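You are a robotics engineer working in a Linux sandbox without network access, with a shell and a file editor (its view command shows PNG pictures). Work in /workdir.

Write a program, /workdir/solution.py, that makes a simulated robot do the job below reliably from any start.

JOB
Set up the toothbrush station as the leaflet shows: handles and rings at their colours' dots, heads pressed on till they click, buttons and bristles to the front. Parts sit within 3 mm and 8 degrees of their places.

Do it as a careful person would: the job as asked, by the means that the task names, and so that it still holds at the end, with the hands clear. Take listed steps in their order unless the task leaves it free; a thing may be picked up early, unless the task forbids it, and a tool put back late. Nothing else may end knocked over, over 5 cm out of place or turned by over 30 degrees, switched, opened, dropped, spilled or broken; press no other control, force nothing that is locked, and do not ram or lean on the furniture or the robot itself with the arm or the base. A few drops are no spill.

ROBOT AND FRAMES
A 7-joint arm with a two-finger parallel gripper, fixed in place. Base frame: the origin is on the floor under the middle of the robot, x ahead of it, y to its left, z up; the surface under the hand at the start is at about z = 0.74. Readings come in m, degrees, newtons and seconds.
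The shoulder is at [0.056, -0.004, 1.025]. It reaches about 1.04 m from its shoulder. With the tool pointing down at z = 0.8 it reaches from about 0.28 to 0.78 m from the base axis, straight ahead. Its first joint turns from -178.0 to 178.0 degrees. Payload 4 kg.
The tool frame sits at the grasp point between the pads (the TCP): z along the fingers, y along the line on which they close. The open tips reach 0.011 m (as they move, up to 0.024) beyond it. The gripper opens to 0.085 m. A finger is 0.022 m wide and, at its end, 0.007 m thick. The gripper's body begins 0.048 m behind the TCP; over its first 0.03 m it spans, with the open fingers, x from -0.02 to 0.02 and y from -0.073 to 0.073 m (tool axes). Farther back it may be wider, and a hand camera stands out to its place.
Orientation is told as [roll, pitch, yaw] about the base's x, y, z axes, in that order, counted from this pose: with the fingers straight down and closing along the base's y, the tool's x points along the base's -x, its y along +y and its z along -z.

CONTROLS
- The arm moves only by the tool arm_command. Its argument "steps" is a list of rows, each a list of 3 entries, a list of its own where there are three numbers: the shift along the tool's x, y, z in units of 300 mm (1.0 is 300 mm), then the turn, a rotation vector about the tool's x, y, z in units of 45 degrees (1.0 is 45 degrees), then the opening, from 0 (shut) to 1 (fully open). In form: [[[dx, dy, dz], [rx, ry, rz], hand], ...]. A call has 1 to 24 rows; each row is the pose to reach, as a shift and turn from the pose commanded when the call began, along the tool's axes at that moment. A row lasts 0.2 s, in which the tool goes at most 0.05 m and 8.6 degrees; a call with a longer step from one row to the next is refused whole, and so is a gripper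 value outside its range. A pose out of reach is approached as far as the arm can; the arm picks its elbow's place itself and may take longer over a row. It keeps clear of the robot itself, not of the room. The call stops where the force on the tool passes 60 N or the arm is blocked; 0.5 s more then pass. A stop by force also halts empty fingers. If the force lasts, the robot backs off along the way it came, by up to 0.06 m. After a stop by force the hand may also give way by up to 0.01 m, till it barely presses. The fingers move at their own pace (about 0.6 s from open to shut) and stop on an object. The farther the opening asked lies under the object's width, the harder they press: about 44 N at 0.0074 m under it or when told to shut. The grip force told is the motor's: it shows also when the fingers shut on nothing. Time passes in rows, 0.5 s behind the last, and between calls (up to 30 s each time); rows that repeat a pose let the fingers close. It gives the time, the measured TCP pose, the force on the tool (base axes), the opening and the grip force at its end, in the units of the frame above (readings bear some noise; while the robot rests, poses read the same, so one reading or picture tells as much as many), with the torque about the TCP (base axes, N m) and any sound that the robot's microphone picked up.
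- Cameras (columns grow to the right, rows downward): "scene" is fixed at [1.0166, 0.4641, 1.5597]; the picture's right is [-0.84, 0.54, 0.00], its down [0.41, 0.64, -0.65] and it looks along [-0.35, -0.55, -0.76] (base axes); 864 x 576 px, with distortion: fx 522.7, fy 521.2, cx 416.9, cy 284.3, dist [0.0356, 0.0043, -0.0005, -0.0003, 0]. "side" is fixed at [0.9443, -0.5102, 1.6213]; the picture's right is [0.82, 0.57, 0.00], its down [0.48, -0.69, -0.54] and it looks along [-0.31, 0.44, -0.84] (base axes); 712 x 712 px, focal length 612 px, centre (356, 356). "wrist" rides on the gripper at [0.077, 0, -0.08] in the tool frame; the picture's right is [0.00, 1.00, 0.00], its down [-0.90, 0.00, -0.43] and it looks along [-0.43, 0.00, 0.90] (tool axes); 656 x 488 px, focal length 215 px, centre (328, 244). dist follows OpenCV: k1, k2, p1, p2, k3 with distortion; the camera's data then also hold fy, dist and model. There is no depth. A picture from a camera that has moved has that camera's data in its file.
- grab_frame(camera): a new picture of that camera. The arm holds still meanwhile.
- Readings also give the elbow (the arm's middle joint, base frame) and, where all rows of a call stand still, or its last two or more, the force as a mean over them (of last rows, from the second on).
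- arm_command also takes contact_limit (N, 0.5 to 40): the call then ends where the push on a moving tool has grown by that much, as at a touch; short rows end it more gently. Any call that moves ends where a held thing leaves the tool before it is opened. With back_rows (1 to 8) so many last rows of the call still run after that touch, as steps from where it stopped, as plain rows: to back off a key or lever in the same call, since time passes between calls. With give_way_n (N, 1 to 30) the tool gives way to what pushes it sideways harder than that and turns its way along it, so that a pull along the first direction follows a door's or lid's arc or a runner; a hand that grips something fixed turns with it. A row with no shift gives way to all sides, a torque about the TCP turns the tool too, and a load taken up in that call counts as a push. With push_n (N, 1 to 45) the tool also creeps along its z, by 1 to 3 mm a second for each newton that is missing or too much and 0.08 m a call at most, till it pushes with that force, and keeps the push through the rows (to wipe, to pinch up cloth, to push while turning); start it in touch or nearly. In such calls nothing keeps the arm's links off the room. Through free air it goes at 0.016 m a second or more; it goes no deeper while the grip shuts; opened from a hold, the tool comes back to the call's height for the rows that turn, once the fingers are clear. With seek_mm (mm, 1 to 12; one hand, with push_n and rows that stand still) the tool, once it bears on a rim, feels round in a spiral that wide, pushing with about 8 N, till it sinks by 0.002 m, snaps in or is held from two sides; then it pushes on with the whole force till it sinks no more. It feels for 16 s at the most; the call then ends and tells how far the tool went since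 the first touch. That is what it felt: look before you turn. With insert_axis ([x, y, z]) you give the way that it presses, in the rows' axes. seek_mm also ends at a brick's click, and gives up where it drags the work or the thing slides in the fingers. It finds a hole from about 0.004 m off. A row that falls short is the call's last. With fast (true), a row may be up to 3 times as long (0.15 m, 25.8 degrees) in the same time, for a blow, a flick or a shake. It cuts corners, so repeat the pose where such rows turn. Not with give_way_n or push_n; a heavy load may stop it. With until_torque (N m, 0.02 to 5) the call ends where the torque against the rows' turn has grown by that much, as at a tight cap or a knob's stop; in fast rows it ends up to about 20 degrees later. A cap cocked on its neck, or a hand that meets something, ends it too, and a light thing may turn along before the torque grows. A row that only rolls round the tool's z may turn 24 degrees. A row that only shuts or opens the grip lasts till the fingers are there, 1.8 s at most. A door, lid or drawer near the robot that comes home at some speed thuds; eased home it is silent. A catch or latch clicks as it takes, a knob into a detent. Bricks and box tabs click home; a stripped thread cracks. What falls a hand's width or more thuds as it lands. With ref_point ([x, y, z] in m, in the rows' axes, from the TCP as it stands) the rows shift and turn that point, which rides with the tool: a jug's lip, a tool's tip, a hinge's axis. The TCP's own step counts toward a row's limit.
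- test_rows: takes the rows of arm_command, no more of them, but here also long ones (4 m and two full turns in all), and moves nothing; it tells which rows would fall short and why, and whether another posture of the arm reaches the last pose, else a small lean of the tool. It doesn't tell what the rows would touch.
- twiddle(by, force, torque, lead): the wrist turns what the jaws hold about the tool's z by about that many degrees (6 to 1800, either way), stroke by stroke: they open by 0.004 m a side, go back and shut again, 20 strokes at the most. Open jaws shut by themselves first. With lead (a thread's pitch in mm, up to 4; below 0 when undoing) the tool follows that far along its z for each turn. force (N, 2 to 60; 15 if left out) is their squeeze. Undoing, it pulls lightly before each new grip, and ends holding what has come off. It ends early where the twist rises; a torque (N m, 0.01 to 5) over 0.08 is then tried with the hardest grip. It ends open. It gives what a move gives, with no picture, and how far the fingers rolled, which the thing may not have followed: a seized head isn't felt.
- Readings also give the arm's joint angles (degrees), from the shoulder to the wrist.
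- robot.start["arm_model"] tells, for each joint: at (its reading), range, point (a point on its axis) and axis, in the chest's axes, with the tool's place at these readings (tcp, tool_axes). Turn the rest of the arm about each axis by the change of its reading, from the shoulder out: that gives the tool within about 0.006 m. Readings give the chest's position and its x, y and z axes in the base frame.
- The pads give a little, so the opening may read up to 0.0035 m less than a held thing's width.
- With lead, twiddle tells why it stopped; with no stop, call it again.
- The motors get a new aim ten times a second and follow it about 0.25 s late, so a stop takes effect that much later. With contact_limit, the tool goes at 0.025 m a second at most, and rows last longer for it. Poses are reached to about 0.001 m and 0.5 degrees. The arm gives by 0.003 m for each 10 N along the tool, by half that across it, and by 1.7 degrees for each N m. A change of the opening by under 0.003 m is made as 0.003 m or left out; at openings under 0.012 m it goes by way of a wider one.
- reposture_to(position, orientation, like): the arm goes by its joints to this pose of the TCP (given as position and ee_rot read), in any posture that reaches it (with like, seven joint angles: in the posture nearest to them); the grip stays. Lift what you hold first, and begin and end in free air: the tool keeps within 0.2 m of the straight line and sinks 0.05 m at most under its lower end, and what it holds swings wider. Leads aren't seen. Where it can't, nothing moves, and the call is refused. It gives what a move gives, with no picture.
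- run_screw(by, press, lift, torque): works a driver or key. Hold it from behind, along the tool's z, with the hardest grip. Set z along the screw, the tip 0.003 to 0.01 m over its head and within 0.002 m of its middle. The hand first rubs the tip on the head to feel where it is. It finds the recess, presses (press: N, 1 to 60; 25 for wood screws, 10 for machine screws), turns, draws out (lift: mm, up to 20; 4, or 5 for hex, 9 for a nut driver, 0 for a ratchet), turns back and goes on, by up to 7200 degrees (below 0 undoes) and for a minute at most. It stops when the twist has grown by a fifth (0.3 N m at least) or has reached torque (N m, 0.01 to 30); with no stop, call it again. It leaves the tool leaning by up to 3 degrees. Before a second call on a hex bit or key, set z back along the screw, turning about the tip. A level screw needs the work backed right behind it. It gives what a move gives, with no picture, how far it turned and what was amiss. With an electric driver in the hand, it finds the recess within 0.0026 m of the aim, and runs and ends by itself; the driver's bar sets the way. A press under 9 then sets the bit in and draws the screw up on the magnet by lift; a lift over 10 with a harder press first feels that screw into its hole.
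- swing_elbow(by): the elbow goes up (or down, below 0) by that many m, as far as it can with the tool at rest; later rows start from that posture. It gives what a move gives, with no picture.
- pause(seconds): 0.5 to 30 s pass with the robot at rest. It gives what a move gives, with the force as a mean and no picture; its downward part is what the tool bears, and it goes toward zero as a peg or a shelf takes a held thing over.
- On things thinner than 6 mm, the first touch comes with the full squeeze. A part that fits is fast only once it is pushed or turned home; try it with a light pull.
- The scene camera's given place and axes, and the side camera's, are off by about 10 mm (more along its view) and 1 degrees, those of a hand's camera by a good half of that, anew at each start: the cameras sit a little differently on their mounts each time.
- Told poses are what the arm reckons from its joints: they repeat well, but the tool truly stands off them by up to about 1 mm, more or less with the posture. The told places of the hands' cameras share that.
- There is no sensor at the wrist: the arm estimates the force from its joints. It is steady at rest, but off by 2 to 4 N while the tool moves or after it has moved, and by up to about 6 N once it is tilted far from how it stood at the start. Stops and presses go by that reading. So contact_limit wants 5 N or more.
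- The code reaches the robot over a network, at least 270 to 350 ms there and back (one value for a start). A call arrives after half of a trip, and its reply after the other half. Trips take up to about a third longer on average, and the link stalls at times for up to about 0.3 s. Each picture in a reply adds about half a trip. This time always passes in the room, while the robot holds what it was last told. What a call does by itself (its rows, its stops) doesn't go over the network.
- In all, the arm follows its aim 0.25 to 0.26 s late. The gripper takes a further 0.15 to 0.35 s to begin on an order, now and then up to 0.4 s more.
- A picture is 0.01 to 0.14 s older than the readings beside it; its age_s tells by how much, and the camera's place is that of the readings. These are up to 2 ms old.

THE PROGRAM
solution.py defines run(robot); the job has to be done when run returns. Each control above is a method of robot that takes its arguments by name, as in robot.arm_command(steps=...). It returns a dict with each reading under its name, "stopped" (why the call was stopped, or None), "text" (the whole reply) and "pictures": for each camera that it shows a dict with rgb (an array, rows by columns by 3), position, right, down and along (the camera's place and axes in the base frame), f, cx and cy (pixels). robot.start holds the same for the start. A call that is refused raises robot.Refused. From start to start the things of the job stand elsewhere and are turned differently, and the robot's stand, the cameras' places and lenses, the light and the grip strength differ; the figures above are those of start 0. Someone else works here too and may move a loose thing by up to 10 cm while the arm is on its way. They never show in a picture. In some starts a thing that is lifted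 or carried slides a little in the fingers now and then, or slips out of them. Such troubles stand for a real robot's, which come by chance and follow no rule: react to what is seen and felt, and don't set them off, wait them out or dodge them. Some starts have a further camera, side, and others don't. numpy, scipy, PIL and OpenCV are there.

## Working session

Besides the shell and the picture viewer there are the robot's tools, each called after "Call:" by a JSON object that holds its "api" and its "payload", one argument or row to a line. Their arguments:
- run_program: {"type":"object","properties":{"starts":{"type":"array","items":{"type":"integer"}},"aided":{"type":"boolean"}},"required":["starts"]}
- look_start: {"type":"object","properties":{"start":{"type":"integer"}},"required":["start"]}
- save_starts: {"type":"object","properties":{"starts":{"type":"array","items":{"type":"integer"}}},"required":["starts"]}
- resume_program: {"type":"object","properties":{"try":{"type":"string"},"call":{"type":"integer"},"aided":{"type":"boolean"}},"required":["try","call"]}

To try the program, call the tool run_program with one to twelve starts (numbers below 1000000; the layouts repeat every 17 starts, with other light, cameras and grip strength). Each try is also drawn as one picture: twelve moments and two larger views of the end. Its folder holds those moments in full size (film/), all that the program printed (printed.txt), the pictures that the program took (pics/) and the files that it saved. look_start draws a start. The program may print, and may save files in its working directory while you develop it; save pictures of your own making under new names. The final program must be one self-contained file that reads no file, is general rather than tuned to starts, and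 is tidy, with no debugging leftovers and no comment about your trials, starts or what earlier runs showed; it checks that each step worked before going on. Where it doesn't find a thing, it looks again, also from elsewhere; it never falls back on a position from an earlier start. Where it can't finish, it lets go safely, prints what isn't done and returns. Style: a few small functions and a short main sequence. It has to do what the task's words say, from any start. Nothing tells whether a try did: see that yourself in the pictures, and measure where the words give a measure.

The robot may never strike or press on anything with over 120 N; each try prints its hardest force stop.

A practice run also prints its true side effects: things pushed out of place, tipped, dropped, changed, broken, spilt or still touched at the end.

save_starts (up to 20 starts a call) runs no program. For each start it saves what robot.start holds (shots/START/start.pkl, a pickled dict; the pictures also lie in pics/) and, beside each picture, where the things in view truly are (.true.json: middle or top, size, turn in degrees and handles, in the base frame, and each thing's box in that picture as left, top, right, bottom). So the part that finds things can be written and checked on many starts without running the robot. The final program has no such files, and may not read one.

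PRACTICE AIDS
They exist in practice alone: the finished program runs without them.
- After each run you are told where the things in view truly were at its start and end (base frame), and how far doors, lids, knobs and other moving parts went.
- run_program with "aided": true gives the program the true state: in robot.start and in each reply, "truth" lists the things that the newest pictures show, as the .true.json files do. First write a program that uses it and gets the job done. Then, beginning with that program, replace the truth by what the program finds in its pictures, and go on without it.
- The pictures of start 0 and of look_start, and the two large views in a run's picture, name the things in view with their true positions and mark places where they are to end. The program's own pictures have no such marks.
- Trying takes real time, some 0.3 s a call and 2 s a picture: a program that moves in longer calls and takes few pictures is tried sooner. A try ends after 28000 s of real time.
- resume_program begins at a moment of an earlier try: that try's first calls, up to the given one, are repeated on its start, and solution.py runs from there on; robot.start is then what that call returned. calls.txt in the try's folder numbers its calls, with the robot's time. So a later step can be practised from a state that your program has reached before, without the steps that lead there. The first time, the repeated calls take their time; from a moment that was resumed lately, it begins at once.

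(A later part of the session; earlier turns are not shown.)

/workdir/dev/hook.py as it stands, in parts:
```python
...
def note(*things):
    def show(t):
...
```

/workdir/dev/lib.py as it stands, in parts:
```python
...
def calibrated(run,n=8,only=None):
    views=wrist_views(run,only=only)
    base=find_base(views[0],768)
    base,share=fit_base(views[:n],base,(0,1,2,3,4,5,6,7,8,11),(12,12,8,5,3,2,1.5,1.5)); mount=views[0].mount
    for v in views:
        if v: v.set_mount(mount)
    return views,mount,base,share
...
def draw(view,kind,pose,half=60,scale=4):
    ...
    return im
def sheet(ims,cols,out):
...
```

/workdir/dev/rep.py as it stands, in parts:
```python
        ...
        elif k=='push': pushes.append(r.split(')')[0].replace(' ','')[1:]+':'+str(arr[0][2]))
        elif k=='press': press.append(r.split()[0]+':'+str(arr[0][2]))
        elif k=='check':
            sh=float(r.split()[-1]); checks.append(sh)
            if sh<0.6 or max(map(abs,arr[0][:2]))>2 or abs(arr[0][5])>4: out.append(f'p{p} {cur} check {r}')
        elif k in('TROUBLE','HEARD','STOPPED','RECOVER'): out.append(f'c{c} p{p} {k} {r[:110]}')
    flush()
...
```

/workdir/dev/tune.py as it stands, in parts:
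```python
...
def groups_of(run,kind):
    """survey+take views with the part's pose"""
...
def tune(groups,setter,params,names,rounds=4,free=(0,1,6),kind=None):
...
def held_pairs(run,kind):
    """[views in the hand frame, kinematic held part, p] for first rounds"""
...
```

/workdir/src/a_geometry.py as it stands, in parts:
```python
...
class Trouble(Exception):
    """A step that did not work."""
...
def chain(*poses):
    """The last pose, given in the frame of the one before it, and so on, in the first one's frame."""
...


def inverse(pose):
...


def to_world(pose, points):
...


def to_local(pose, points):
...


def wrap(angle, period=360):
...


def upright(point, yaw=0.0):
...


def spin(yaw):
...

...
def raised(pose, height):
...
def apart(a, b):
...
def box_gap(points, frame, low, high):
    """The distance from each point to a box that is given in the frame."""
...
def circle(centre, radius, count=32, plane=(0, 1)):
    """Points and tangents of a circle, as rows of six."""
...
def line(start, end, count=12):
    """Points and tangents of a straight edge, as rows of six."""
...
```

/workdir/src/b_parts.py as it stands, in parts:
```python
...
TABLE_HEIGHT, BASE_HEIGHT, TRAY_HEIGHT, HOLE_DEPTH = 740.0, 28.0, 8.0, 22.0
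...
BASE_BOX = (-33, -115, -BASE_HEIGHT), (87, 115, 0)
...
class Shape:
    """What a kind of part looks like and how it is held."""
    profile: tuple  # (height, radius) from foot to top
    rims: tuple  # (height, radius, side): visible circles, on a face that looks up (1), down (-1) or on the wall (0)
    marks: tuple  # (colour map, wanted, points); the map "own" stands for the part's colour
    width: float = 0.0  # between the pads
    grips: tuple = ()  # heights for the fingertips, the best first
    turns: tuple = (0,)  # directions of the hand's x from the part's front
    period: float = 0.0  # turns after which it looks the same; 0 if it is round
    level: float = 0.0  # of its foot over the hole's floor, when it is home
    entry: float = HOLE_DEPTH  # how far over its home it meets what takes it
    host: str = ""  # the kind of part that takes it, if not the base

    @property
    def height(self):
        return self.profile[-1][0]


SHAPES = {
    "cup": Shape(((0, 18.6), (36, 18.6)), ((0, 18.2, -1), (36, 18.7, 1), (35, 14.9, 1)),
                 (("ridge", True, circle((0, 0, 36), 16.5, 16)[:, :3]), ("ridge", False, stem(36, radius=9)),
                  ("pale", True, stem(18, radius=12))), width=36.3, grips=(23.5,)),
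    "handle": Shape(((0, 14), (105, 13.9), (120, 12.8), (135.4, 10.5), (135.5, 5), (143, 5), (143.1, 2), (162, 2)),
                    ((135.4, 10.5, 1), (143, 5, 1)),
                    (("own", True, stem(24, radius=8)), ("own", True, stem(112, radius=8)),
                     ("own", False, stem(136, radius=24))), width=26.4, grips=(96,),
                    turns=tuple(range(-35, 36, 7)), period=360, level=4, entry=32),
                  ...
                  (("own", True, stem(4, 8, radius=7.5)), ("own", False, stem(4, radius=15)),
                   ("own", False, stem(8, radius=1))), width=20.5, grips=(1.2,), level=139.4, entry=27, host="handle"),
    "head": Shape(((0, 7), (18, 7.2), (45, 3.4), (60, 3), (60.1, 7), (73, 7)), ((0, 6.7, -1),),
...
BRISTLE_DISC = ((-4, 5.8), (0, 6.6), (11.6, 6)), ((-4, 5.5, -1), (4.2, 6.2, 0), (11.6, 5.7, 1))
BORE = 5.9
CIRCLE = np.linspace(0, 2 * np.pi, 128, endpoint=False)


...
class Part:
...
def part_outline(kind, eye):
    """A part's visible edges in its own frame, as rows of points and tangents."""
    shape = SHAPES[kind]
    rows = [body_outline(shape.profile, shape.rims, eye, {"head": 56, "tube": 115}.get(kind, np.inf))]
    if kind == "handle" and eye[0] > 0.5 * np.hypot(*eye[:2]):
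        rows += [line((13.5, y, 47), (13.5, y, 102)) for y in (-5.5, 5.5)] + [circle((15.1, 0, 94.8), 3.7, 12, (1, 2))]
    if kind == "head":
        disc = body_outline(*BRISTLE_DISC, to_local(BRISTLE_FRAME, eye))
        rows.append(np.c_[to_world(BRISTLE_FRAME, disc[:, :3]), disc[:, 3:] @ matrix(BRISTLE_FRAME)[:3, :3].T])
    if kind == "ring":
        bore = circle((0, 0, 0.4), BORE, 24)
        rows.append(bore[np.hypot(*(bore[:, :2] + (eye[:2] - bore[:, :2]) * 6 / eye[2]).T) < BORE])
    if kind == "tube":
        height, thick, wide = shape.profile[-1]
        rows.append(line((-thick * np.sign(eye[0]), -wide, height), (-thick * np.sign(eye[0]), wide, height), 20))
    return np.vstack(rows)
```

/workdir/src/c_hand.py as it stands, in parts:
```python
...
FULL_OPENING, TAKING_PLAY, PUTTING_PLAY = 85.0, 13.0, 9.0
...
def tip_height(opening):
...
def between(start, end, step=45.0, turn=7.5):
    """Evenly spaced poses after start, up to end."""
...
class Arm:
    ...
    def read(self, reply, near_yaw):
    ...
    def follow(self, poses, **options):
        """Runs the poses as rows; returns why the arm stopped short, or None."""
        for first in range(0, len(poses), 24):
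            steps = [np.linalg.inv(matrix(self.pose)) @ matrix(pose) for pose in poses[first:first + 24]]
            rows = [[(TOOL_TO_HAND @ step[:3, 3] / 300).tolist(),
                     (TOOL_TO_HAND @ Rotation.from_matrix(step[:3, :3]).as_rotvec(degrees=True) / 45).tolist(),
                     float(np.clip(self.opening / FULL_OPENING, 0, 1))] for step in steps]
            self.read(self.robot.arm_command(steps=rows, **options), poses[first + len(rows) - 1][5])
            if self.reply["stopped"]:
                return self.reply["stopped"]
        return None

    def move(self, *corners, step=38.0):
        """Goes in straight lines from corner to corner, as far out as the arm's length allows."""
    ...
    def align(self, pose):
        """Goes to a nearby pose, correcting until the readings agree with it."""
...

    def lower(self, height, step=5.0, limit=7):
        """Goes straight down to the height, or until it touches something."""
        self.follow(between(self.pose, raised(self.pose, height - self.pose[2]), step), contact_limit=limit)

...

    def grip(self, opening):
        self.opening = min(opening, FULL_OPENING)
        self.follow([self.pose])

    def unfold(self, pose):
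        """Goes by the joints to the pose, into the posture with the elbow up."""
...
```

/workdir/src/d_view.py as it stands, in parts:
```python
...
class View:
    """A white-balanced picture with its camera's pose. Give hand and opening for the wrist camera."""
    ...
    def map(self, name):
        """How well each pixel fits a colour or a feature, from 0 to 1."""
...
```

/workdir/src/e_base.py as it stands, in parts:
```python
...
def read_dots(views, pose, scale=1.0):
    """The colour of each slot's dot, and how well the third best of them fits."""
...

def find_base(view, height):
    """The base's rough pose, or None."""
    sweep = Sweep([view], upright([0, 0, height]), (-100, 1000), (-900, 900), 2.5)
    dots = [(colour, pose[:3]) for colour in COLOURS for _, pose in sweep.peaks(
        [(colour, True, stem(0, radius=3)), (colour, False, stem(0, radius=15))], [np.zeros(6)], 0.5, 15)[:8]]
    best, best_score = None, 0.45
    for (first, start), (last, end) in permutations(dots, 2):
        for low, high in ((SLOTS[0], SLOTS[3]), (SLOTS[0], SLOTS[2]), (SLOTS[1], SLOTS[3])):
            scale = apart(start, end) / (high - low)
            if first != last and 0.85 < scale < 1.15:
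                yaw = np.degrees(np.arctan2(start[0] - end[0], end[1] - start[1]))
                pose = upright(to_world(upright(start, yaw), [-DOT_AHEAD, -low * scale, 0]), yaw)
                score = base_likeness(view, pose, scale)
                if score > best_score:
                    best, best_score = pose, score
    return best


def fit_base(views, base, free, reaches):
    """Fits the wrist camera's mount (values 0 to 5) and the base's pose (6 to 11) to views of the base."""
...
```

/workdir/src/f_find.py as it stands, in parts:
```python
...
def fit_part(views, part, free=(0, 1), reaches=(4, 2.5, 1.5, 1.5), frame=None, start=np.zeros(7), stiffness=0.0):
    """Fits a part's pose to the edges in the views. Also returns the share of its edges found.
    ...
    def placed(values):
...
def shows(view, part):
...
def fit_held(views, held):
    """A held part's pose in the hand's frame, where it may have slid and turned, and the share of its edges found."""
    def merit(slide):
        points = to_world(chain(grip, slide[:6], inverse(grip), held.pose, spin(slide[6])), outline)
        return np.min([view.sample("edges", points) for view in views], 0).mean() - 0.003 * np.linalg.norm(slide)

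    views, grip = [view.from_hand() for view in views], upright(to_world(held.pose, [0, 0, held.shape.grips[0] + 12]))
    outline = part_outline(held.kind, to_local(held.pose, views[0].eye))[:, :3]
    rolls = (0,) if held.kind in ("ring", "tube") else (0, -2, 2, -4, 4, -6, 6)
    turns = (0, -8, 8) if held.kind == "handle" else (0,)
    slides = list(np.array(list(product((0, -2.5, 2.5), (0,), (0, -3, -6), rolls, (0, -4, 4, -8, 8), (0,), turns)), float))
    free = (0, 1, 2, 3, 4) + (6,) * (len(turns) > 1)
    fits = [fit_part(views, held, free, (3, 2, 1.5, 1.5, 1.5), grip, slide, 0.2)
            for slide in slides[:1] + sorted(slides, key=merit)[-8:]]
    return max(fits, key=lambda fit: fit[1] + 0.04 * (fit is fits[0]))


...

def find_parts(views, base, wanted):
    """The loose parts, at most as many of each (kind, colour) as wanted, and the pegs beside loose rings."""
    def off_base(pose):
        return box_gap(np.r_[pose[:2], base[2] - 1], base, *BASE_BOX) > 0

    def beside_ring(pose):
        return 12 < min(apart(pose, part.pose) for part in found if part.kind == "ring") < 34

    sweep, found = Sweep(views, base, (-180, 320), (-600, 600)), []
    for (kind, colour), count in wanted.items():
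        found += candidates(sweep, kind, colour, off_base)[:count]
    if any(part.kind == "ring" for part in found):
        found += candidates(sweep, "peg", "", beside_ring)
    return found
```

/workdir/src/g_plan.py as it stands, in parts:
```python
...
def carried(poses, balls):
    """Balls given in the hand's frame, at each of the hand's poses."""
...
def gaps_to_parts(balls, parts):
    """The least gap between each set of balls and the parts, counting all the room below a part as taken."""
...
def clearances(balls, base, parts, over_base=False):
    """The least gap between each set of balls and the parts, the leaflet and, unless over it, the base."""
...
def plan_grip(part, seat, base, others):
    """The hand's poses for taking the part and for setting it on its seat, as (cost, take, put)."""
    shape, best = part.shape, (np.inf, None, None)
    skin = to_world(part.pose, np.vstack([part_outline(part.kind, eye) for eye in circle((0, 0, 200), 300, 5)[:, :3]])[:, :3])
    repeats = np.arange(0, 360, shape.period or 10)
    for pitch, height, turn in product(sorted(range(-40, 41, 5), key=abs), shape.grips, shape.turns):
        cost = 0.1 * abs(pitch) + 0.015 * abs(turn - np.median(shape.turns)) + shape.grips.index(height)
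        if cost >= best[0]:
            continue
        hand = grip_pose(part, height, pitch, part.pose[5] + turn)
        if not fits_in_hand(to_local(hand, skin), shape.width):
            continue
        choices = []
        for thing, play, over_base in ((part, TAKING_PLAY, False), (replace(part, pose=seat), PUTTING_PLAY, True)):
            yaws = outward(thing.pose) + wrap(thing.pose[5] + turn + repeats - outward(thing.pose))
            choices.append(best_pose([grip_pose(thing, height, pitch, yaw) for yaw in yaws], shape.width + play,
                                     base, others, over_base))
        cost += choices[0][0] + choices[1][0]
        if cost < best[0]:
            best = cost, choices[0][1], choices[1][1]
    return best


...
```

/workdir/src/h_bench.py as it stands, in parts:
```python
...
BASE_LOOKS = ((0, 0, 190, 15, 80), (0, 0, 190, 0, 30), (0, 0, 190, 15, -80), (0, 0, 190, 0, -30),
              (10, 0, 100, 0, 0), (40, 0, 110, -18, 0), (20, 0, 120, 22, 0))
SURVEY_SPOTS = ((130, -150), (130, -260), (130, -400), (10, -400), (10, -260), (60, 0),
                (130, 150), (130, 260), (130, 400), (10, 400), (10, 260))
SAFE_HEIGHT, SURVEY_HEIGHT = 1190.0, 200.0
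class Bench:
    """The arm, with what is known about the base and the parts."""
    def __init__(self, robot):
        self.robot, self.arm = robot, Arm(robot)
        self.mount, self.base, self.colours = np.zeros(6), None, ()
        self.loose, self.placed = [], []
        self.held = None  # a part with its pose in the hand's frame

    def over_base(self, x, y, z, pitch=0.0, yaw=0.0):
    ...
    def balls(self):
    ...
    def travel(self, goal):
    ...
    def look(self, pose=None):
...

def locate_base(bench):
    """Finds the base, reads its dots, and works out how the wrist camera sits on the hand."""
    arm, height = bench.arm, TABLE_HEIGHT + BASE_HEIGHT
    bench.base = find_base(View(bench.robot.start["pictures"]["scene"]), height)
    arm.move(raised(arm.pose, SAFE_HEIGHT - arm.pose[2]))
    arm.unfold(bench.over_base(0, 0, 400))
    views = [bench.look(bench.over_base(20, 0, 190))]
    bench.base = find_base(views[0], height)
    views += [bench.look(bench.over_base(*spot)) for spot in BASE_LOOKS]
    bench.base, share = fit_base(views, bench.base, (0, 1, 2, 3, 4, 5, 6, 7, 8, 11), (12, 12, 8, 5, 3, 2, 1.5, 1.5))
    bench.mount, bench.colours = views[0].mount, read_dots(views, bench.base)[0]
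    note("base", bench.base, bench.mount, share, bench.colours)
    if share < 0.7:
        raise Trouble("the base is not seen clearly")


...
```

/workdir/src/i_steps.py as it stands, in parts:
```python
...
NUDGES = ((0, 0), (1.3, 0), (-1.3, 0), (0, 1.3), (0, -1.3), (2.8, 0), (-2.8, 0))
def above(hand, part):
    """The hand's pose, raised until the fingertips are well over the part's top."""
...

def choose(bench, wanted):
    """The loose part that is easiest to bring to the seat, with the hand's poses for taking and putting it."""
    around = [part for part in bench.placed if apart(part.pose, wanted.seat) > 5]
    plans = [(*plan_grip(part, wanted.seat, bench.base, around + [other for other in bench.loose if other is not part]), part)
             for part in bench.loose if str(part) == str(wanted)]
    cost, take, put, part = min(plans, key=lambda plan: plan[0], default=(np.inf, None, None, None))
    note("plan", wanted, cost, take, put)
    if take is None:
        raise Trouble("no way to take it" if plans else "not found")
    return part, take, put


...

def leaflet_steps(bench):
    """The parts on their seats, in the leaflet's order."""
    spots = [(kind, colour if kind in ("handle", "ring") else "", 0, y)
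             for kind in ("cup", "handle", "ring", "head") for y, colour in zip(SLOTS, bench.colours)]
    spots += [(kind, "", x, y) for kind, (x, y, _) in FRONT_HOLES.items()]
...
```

View /workdir/v/a.png

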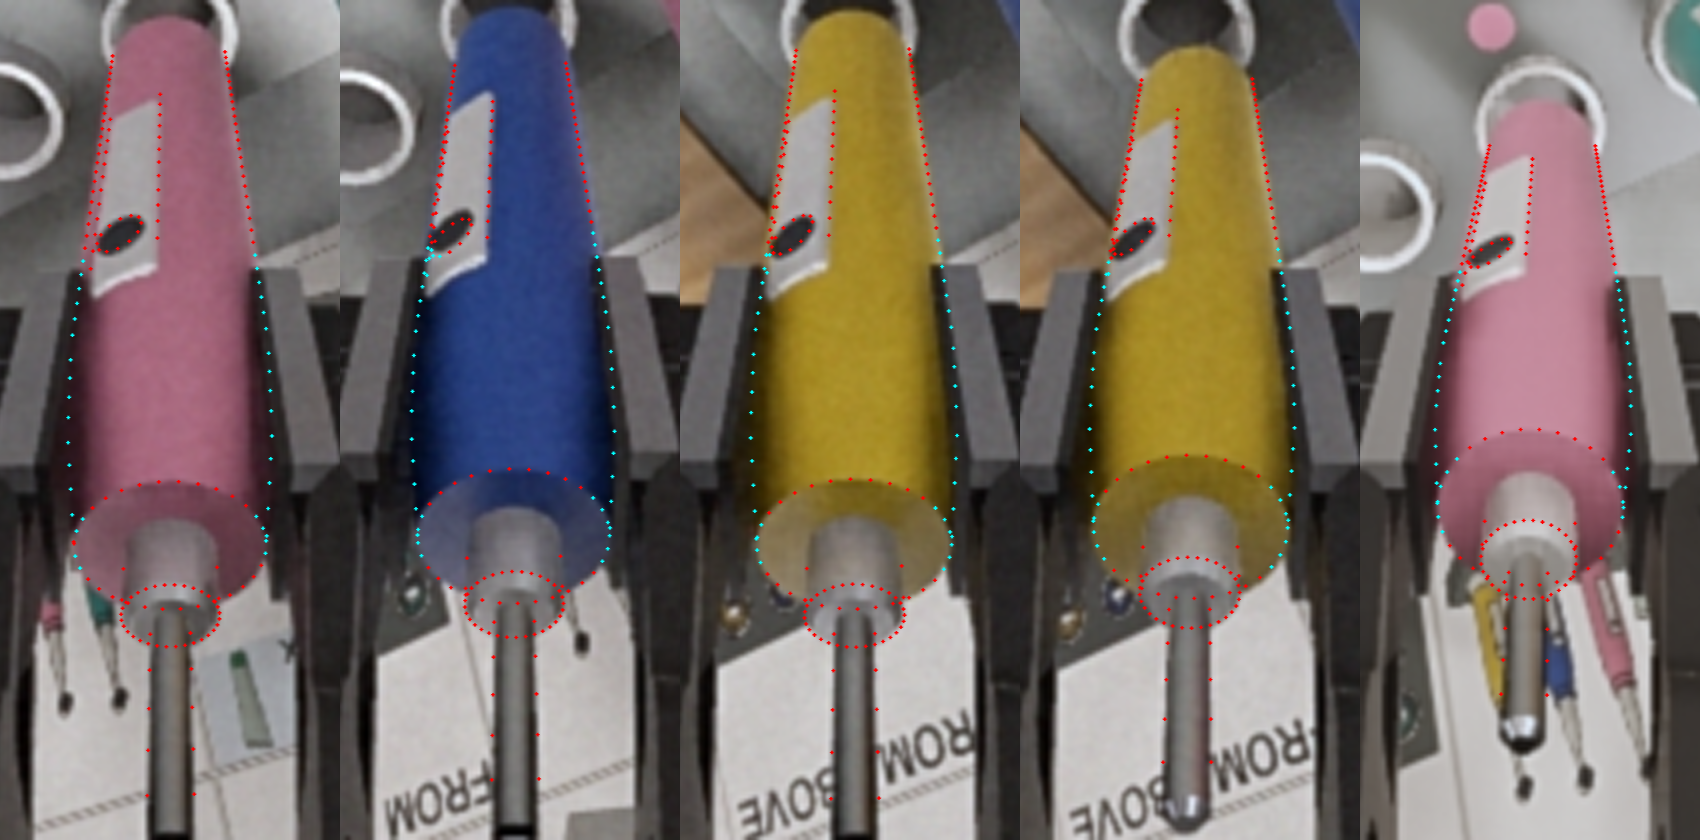

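```bash
cd /workdir && python3 - <<'E'
p='src/b_parts.py'; s=open(p).read()
s=s.replace('''        rows += [line((13.5, y, 47), (13.5, y, 102)) for y in (-5.5, 5.5)] + [circle((15.1, 0, 94.8), 3.7, 12, (1, 2))]''',
'''        ahead, half, low, high = PANEL
        rows += [line((ahead, y, low), (ahead, y, high)) for y in (-half, half)]
        rows += [line((ahead + 0.7, -half, z), (ahead + 0.7, half, z), 4) for z in (low, high)] + [circle(*BUTTON, 12, (1, 2))]''')
s=s.replace("BORE = 5.9\n","BORE = 5.9\nPANEL, BUTTON = (13.5, 5.5, 47, 102), ((15.1, 0, 94.8), 3.7)\n")
open(p,'w').write(s)
E
cd dev && cat > t_h.py <<'E'
from tune import *
import tune as T, lib
R=[f'../runs/011_start{s}' for s in (4,6,12)]
G=sum([groups_of(r,'handle') for r in R],[])
H=[h[:2] for h in sum([held_pairs(r,'handle') for r in R],[])]
def setter(p):
    r0,rf,r1,r2,r3,top,rc,hc,ah,half,lo,hi,bx,bz,br=p
    sh=SHAPES['handle']; sh.profile=((0,r0),(105,r1),(120,r2),(top,r3),(top+.1,rc),(hc,rc),(hc+.1,2),(162,2))
    sh.rims=((0,rf,-1),(top,r3,1),(top+.1,rc,0),(hc,rc,1)); lib.PANEL=(ah,half,lo,hi); lib.BUTTON=((bx,0,bz),br)
P=[14,13.5,13.9,12.8,10.5,135.4,5,143,13.5,5.5,50,106,15.1,94.8,3.7]
setter(P)
for h in H: h[1]=fit_held(*h)[0]
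fp=T.fit_part
T.fit_part=lambda vs,p,free,re: fp(vs,p,(0,1,2,3,4,6) if not vs[0].hand.any() else free,re,stiffness=0.0)
tune(G+H,setter,P,'r0 rf r1 r2 r3 top rc hc ah half lo hi bx bz br',6)
print([np.r_[h[1].pose].round(1).tolist() for h in H])
sheet([draw(h[0][1],'handle',h[1].pose,half=115,scale=3.5)[:,270:-270] for h in H[1:12:2]],6,'../v/a.png')
E
python3 t_h.py
```

```text
0.844 r0=14.16 rf=13.51 r1=13.82 r2=12.80 r3=10.49 top=135.47 rc=5.02 hc=142.93 ah=13.48 half=5.44 lo=49.83 hi=105.49 bx=15.11 bz=94.41 br=3.93
0.853 r0=14.22 rf=13.53 r1=13.82 r2=12.80 r3=10.50 top=135.47 rc=5.03 hc=142.92 ah=13.48 half=5.43 lo=49.78 hi=105.39 bx=15.16 bz=94.41 br=3.93
0.854 r0=14.27 rf=13.56 r1=13.82 r2=12.80 r3=10.51 top=135.45 rc=5.03 hc=142.92 ah=13.50 half=5.43 lo=49.75 hi=105.37 bx=15.19 bz=94.41 br=3.93
0.855 r0=14.30 rf=13.59 r1=13.81 r2=12.80 r3=10.51 top=135.44 rc=5.03 hc=142.91 ah=13.51 half=5.43 lo=49.73 hi=105.36 bx=15.20 bz=94.40 br=3.93
0.854 r0=14.30 rf=13.62 r1=13.81 r2=12.80 r3=10.51 top=135.43 rc=5.04 hc=142.90 ah=13.53 half=5.42 lo=49.71 hi=105.36 bx=15.22 bz=94.39 br=3.93
0.855 r0=14.32 rf=13.64 r1=13.81 r2=12.80 r3=10.52 top=135.42 rc=5.04 hc=142.89 ah=13.54 half=5.42 lo=49.70 hi=105.36 bx=15.23 bz=94.39 br=3.93
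[[0.5, 0.9, -120.4, 0.1, -0.2, 380.0], [-0.3, 0.4, -120.9, 0.2, -0.2, 387.6], [-0.7, -0.9, -120.3, 0.2, 0.3, 36.5], [0.5, -0.7, -120.1, -0.1, -0.1, 395.0], [-7.9, -1.5, -119.8, 2.3, 4.1, 395.1], [-1.5, -0.6, -120.8, -0.5, 0.4, 21.5], [-20.1, -0.5, -121.0, 4.2, 8.5, 27.8], [-0.6, -0.1, -120.6, -0.1, -0.2, 27.7], [-1.7, -0.1, -121.1, 0.2, -0.2, 35.1], [-0.2, 0.4, -121.9, -0.1, -0.4, 377.2], [-0.7, 0.1, -121.1, 0.1, -0.3, 388.4], [-1.0, 0.0, -120.6, 0.5, -0.1, 395.0], [0.1, 1.6, -124.3, 1.5, -0.2, 34.9]]
```

View /workdir/v/a.png

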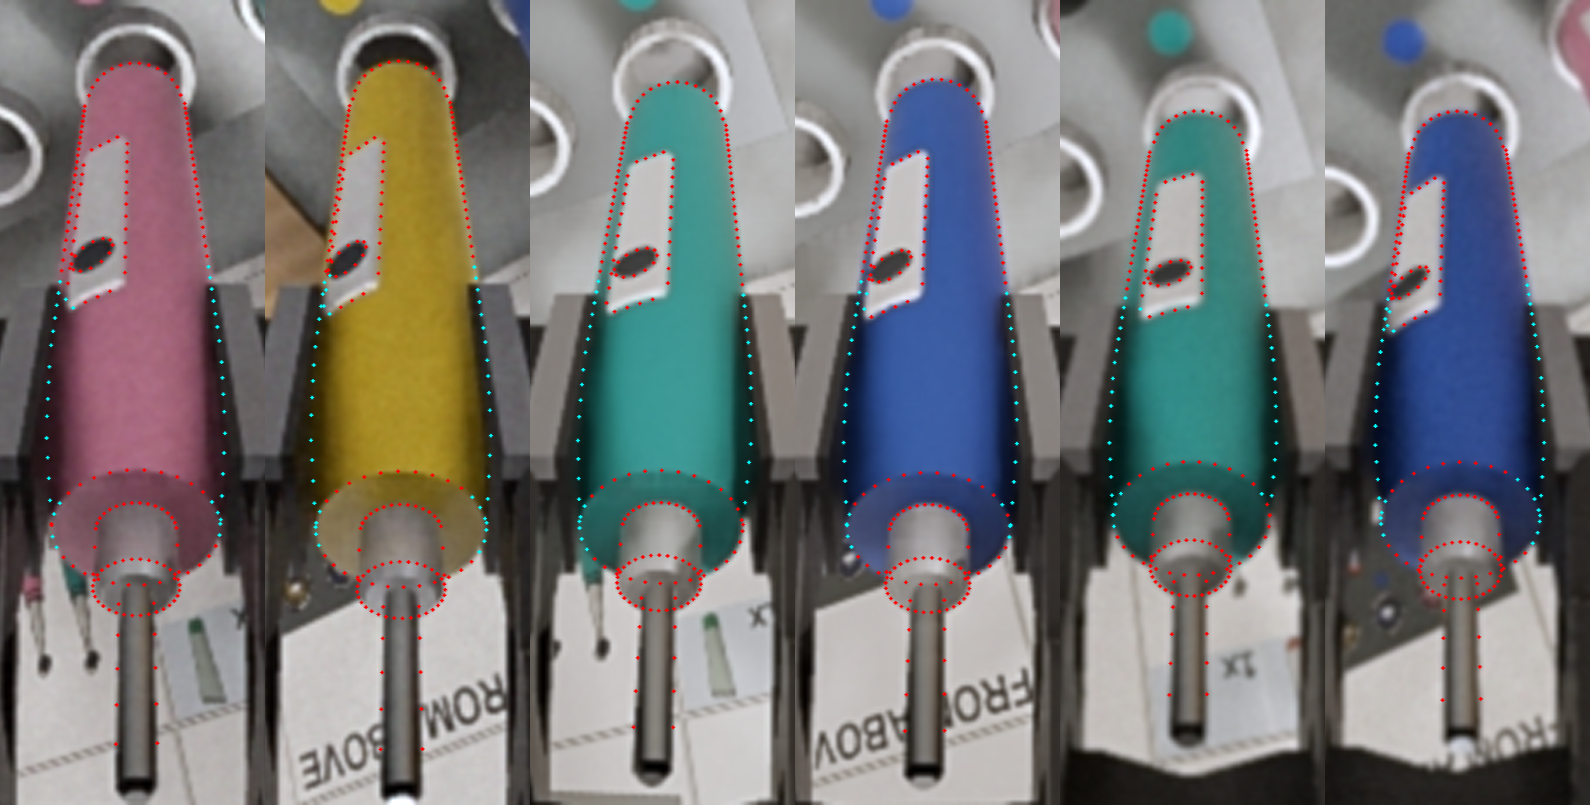

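```bash
cd /workdir && python3 - <<'E'
p='src/b_parts.py'; s=open(p).read()
s=s.replace("PANEL, BUTTON = (13.5, 5.5, 47, 102), ((15.1, 0, 94.8), 3.7)","PANEL, BUTTON = (13.5, 5.4, 49.7, 105.4), ((15.2, 0, 94.4), 3.9)")
s=s.replace("((0, 14), (105, 13.9), (120, 12.8)","((0, 14.2), (105, 13.8), (120, 12.8)")
s=s.replace("((135.4, 10.5, 1), (143, 5, 1)),","((0, 13.6, -1), (135.4, 10.5, 1), (135.5, 5, 0), (143, 5, 1)),")
s=s.replace("width=26.4, grips=(96,)","width=25.4, grips=(100,)")
s=s.replace('''    host: str = ""  # the kind of part that takes it, if not the base\n''','').replace(', host="handle"','')
open(p,'w').write(s)

p='src/f_find.py'; s=open(p).read()
s=s.replace("(0,), (0, -3, -6), rolls","(0,), (0, 3, -3, -6), rolls")
open(p,'w').write(s)

p='src/c_hand.py'; s=open(p).read()
s=s.replace('''            if self.reply["stopped"]:
                return self.reply["stopped"]
''','''            if self.opening == 0 and self.width < 1.5:
                raise Trouble("the fingers are empty")
            if self.reply["stopped"]:
                return self.reply["stopped"]
''')
a=s.index('    def lower('); b=s.index('    def grip(')
s=s[:a]+'''    def lower(self, height, step=5.0, force=7):
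        """Goes straight down to the height, or until it pushes on something with that force."""
        self.follow(between(self.pose, raised(self.pose, height - self.pose[2]), step), contact_limit=force)

'''+s[b:]
open(p,'w').write(s)

p='src/g_plan.py'; s=open(p).read()
s=s.replace('''        for thing, play, over_base in ((part, TAKING_PLAY, False), (replace(part, pose=seat), PUTTING_PLAY, True)):
''','''        for thing, play in ((part, TAKING_PLAY), (replace(part, pose=seat), PUTTING_PLAY)):
''').replace("base, others, over_base))\n        cost","base, others, on_base(thing.pose, base)))\n        cost")
open(p,'w').write(s)

p='src/f_find.py'; s=open(p).read()
s=s.replace('''    def off_base(pose):
        return box_gap(np.r_[pose[:2], base[2] - 1], base, *BASE_BOX) > 0
''','''    def off_base(pose):
        return not on_base(pose, base)
''').replace('''def find_parts(''','''def on_base(pose, base):
    return box_gap(np.r_[pose[:2], base[2] - 1], base, *BASE_BOX) == 0


def find_parts(''')
open(p,'w').write(s)

p='src/h_bench.py'; s=open(p).read()
s=s.replace("self.loose, self.placed = [], []","self.loose, self.placed, self.snags = [], [], []")
s=s.replace('''        self.held = None  # a part with its pose in the hand's frame
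''','''        self.held, self.origin = None, None  # a part posed in the hand's frame, and the pose it was taken from
''')
a=s.index('def locate_base')
s=s[:a]+'''def first_views(bench):
    """Pictures in which to search for the base: those of the fixed cameras, then from the hand all around."""
    yield from (View(picture) for camera, picture in bench.robot.start["pictures"].items() if camera != "wrist")
    for heading in (0, -45, 45, -20, 20):
        bench.arm.unfold(chain(spin(heading), upright([540, 0, SAFE_HEIGHT - 20])))
        yield bench.look()


def study_base(bench):
    """Settles the base's pose and the wrist camera's mount from close by; returns whether that worked."""
    bench.arm.unfold(bench.over_base(0, 0, 400))
    for height in (400, 190):
        views = [bench.look(bench.over_base(20, 0, height))]
        bench.base = find_base(views[0])
        if bench.base is None:
            return False
    views += [bench.look(bench.over_base(*spot)) for spot in BASE_LOOKS]
    bench.base, share = fit_base(views, bench.base, (0, 1, 2, 3, 4, 5, 6, 7, 8, 11), (12, 12, 8, 5, 3, 2, 1.5, 1.5))
    bench.mount, bench.colours = views[0].mount, read_dots(views, bench.base)[0]
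    note("base", bench.base, bench.mount, share, bench.colours)
    return share > 0.7


def locate_base(bench):
    bench.arm.rise(SAFE_HEIGHT)
    for view in first_views(bench):
        bench.base, bench.mount = find_base(view), np.zeros(6)
        if bench.base is not None and study_base(bench):
            return
        note("TROUBLE base not seen")
        bench.arm.rise(SAFE_HEIGHT)
    raise Trouble("the base is not found")


def survey(bench, steps, shift=0.0):
    """Looks over both sides of the base for the parts that the steps need."""
    bench.arm.grip(FULL_OPENING)
    views = []
    for x, y in SURVEY_SPOTS:
        poses = [bench.over_base(x + shift, y + shift, z) for z in np.arange(SURVEY_HEIGHT, 400, 20)]
        gaps = clearances(carried(poses, bench.balls()), bench.base, bench.placed)
        views.append(bench.look(poses[np.argmax(gaps > 20)]))
    bench.loose = find_parts(views, bench.base, Counter((part.kind, part.colour) for part in steps))
    note("survey", *[f"\\n   {part} {part.pose.round(1)}" for part in bench.loose])


'''
open(p,'w').write(s)

p='src/c_hand.py'; s=open(p).read()
s=s.replace('''    def lower(''','''    def rise(self, height, step=38.0):
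        self.move(raised(self.pose, height - self.pose[2]), step=step)

    def lower(''')
open(p,'w').write(s)
p='src/e_base.py'; s=open(p).read()
s=s.replace("def find_base(view, height):","def find_base(view):").replace("upright([0, 0, height]), (-100","upright([0, 0, TABLE_HEIGHT + BASE_HEIGHT]), (-100")
open(p,'w').write(s)
p='dev/lib.py'; s=open(p).read()
s=s.replace("find_base(views[0],768)","find_base(views[0])")
open(p,'w').write(s)

p='src/i_steps.py'; s=open(p).read()
a=s.index('def choose'); b=s.index('def leaflet_steps')
s=s[:a]+'''def choose(bench, wanted, parts):
    """The one of the parts that is easiest to bring to the seat, with the hand's poses for taking and putting it."""
    around = bench.loose + bench.snags + [part for part in bench.placed if apart(part.seat, wanted.seat) > 5]
    plans = [(*plan_grip(part, wanted.seat, bench.base, [other for other in around if other is not part]), part)
             for part in parts]
    cost, take, put, part = min(plans, key=lambda plan: plan[0], default=(np.inf, None, None, None))
    note("plan", wanted, cost, take, put)
    if take is None:
        raise Trouble("there is no room to grip it" if parts else "it is not found")
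    return part, take, put


def has_gone(view, part, parts):
    """Whether the view has a clear sight of the part's place and shows it empty."""
    sight = np.c_[np.linspace(view.eye, to_world(part.pose, [0, 0, part.shape.height / 2]), 40), np.full(40, 6)]
    clear = gaps_to_parts(sight[None], [other for other in parts if other is not part])[0] > 0
    return part.kind != "peg" and clear and shows(view, part) and fit_part([view], part)[1] < 0.3


def take_part(bench, part, hand, wary):
    """Looks at the part once more, grips it and lifts it. If wary, first makes sure of its neighbours' places."""
    arm, shape = bench.arm, part.shape
    arm.opening = shape.width + TAKING_PLAY
    view = bench.look(above(hand, part))
    seen, share = fit_part([view], part, (0, 1, 6))
    note("take", part, seen.pose - part.pose, share)
    neighbours = [other for other in bench.loose if wary and apart(other.pose, part.pose) < 180]
    if share < 0.5 or any(has_gone(view, other, bench.loose) for other in neighbours):
        raise Trouble("things are not where they were seen")
    hand = chain(seen.pose, inverse(part.pose), hand)
    arm.align(raised(above(hand, part), -20))
    arm.lower(hand[2])
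    if arm.pose[2] > hand[2] + 2.5:
        tips = to_world(arm.pose, [(0, side * (arm.width / 2 + 4), tip_height(arm.width)) for side in (1, -1)])
        bench.snags += [Part("peg", "", upright(tip)) for tip in tips]
        raise Trouble("something is in the fingers' way")
    arm.align(hand)
    arm.grip(0)
    note("  gripped", arm.width, arm.reply["grip_force"], arm.pose - hand)
    if abs(arm.width - shape.width) > 3:
        raise Trouble("the fingers did not close on it properly")
    bench.loose.remove(part)
    bench.held = replace(part, pose=chain(inverse(arm.pose), seen.pose) * [1, 0, 1, 1, 1, 1])
    bench.origin = seen.pose
    arm.rise(arm.pose[2] + 25, step=6)


def seat_in_sight(bench, views, wanted):
    """Where the part has to go in fact: on the handle as it was seen to stand, or in the hole as it shows now."""
    for part in bench.placed:
        if part.kind == "handle" and apart(part.seat, wanted.seat) < 5:
            return np.r_[part.pose[:2], wanted.seat[2:]]
    base, share = fit_base(views, bench.base, (6, 7), (4, 2.5, 1.5, 1.5))
    note("  seat", (base - bench.base)[:2], share)
    return wanted.seat + (base - bench.base if share > 0.5 else 0)


def hand_pose_for(held, place, hand):
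    """The hand's pose that stands the held part on the place, turning the least from the given pose."""
    yaw, period = chain(hand, held.pose)[5], held.shape.period
    return chain(upright(place[:3], yaw + (wrap(place[5] - yaw, period) if period else 0)), inverse(held.pose))


def aim_at_seat(bench, wanted, hand):
    """Looks at the held part and its seat; returns the hand's pose that brings the part home."""
    views = [bench.look(raised(hand, wanted.shape.entry + height)) for height in (60, 22)]
    held, share = fit_held(views, bench.held)
    note("  held", to_local(bench.held.pose, held.pose[:3]), held.pose[3:] - bench.held.pose[3:], share, bench.arm.width, bench.held.pose)
    if share > 0.5:
        bench.held = held
    return hand_pose_for(bench.held, seat_in_sight(bench, views, wanted), hand)


def insert(arm, home, entry, slack, nudges):
    """Feels the held part into its place with light pushes; returns whether it got to within the slack."""
    for nudge in nudges:
        arm.align(raised(home, entry + 3) + np.r_[to_world(spin(home[5]), [*nudge, 0]), 0, 0, 0])
        before = np.inf
        while arm.pose[2] < before - 0.5:
            before = arm.pose[2]
            arm.lower(home[2] - 3, 2.5)
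            note("  push", nudge, arm.pose - home, arm.reply["force"], bool(arm.reply["stopped"]))
            if arm.pose[2] < home[2] + slack:
                return True
        arm.rise(home[2] + entry + 3, step=6)
    return False


def snap_on(arm):
    """Presses the held head down, harder each time, until it clicks."""
    for force in (20, 27, 34, 40):
        arm.lower(arm.pose[2] - 30, 1.3, force)
        note("  press", force, arm.pose, arm.reply["force"], arm.reply.get("heard"))
        if any(sound in str(arm.reply.get("heard")) for sound in ("snap", "click")):
            return
    raise Trouble("it does not click")


def put_part(bench, wanted, hand):
    arm, shape = bench.arm, wanted.shape
    for slack, nudges in ((3, NUDGES[:1]), (3, NUDGES), (4, NUDGES[:1]), (5, NUDGES)):
        home = aim_at_seat(bench, wanted, hand)
        if insert(arm, home, shape.entry, 12 if wanted.kind == "head" else slack, nudges):
            break
    else:
        raise Trouble("it does not go in")
    if wanted.kind == "head":
        snap_on(arm)
    arm.grip(shape.width + PUTTING_PLAY)
    bench.held = None
    arm.move(above(home, wanted), step=12)


def inspect(bench, wanted):
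    """The part as it stands at its seat, and whether it sits right. In doubt, looks from the side as well."""
    views, over = [bench.look()], bench.arm.pose
    for free in ((0, 1, 6), (0, 1, 2, 6)):
        part, share = fit_part(views, wanted, free)
        error = part.pose - wanted.seat
        note("  check", error, share)
        if share > 0.4 and np.linalg.norm(error[:3]) < 2.8 and abs(error[5]) < (8 if wanted.kind == "head" else 5):
            return part, True
        if len(views) == 1:
            views += [bench.look(raised(over, 30) + np.r_[to_world(spin(over[5]), [0, y, 0]), 0, 0, 0]) for y in (-45, 45)]
    if share < 0.4:
        raise Trouble("it is not seen on its seat")
    return part, False


def install(bench, wanted, wary):
    """Brings a part to its seat, and sets it again if it does not sit right."""
    parts = [part for part in bench.loose if str(part) == str(wanted)]
    for _ in range(3):
        part, take, put = choose(bench, wanted, parts)
        take_part(bench, part, take, wary)
        put_part(bench, wanted, put)
        part, right = inspect(bench, wanted)
        if right:
            bench.placed.append(part)
            return
        note("TROUBLE sits wrong")
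        parts = [part]
        bench.loose.append(part)
    raise Trouble("it does not sit right")


def free_hand(bench):
    """Sets down whatever the hand still holds where it was taken from, lets go and rises."""
    arm, held = bench.arm, bench.held
    if held is not None and arm.width > 1.5:
        hand = hand_pose_for(held, bench.origin, arm.pose)
        bench.travel(raised(hand, 30))
        insert(arm, hand, 20, 3, NUDGES + NUDGES[:1]) or arm.lower(hand[2])
    bench.held = None
    if arm.opening == 0:
        arm.grip((arm.width if held is None else held.shape.width) + PUTTING_PLAY)
    arm.rise(max(arm.pose[2], TABLE_HEIGHT + 260), step=20)


'''+s[b:]
open(p,'w').write(s)
E
cat > src/z_main.py <<'E'
def carry_out(bench, steps):
    """Does the first of the steps; after a mishap, looks everything over again and starts it anew."""
    for attempt in range(5):
        try:
            return install(bench, steps[0], wary=attempt == 0)
        except Trouble as trouble:
            print(f"{steps[0]}: {trouble}")
            note("TROUBLE", steps[0], trouble)
            free_hand(bench)
            survey(bench, steps, shift=(0, 30, -30)[attempt % 3])
    raise Trouble("too many tries")


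def run(robot):
    bench, steps = Bench(robot), None
    locate_base(bench)
    steps = leaflet_steps(bench)
    survey(bench, steps)
    while steps:
        carry_out(bench, steps)
        steps.pop(0)
    bench.look(bench.over_base(60, 0, 280))
E
python3 - <<'E'
p='/workdir/dev/rep.py'; s=open(p).read()
s=s.replace("press.append(r.split()[0]+':'+str(arr[0][2]))","press.append(r.split()[0]+':'+str(arr[0][2])+r.split()[-1][:1])")
s=s.replace("elif k in('TROUBLE','HEARD','STOPPED','RECOVER'):","elif k in('TROUBLE','HEARD','STOPPED','RECOVER') and 'snap' not in r:")
s=s.replace("if sh<0.6 or max(map(abs,arr[0][:2]))>2","if sh<0.48 or max(map(abs,arr[0][:2]))>2")
open(p,'w').write(s)
E
dev/build.sh
```

```text
1149 solution.py
```

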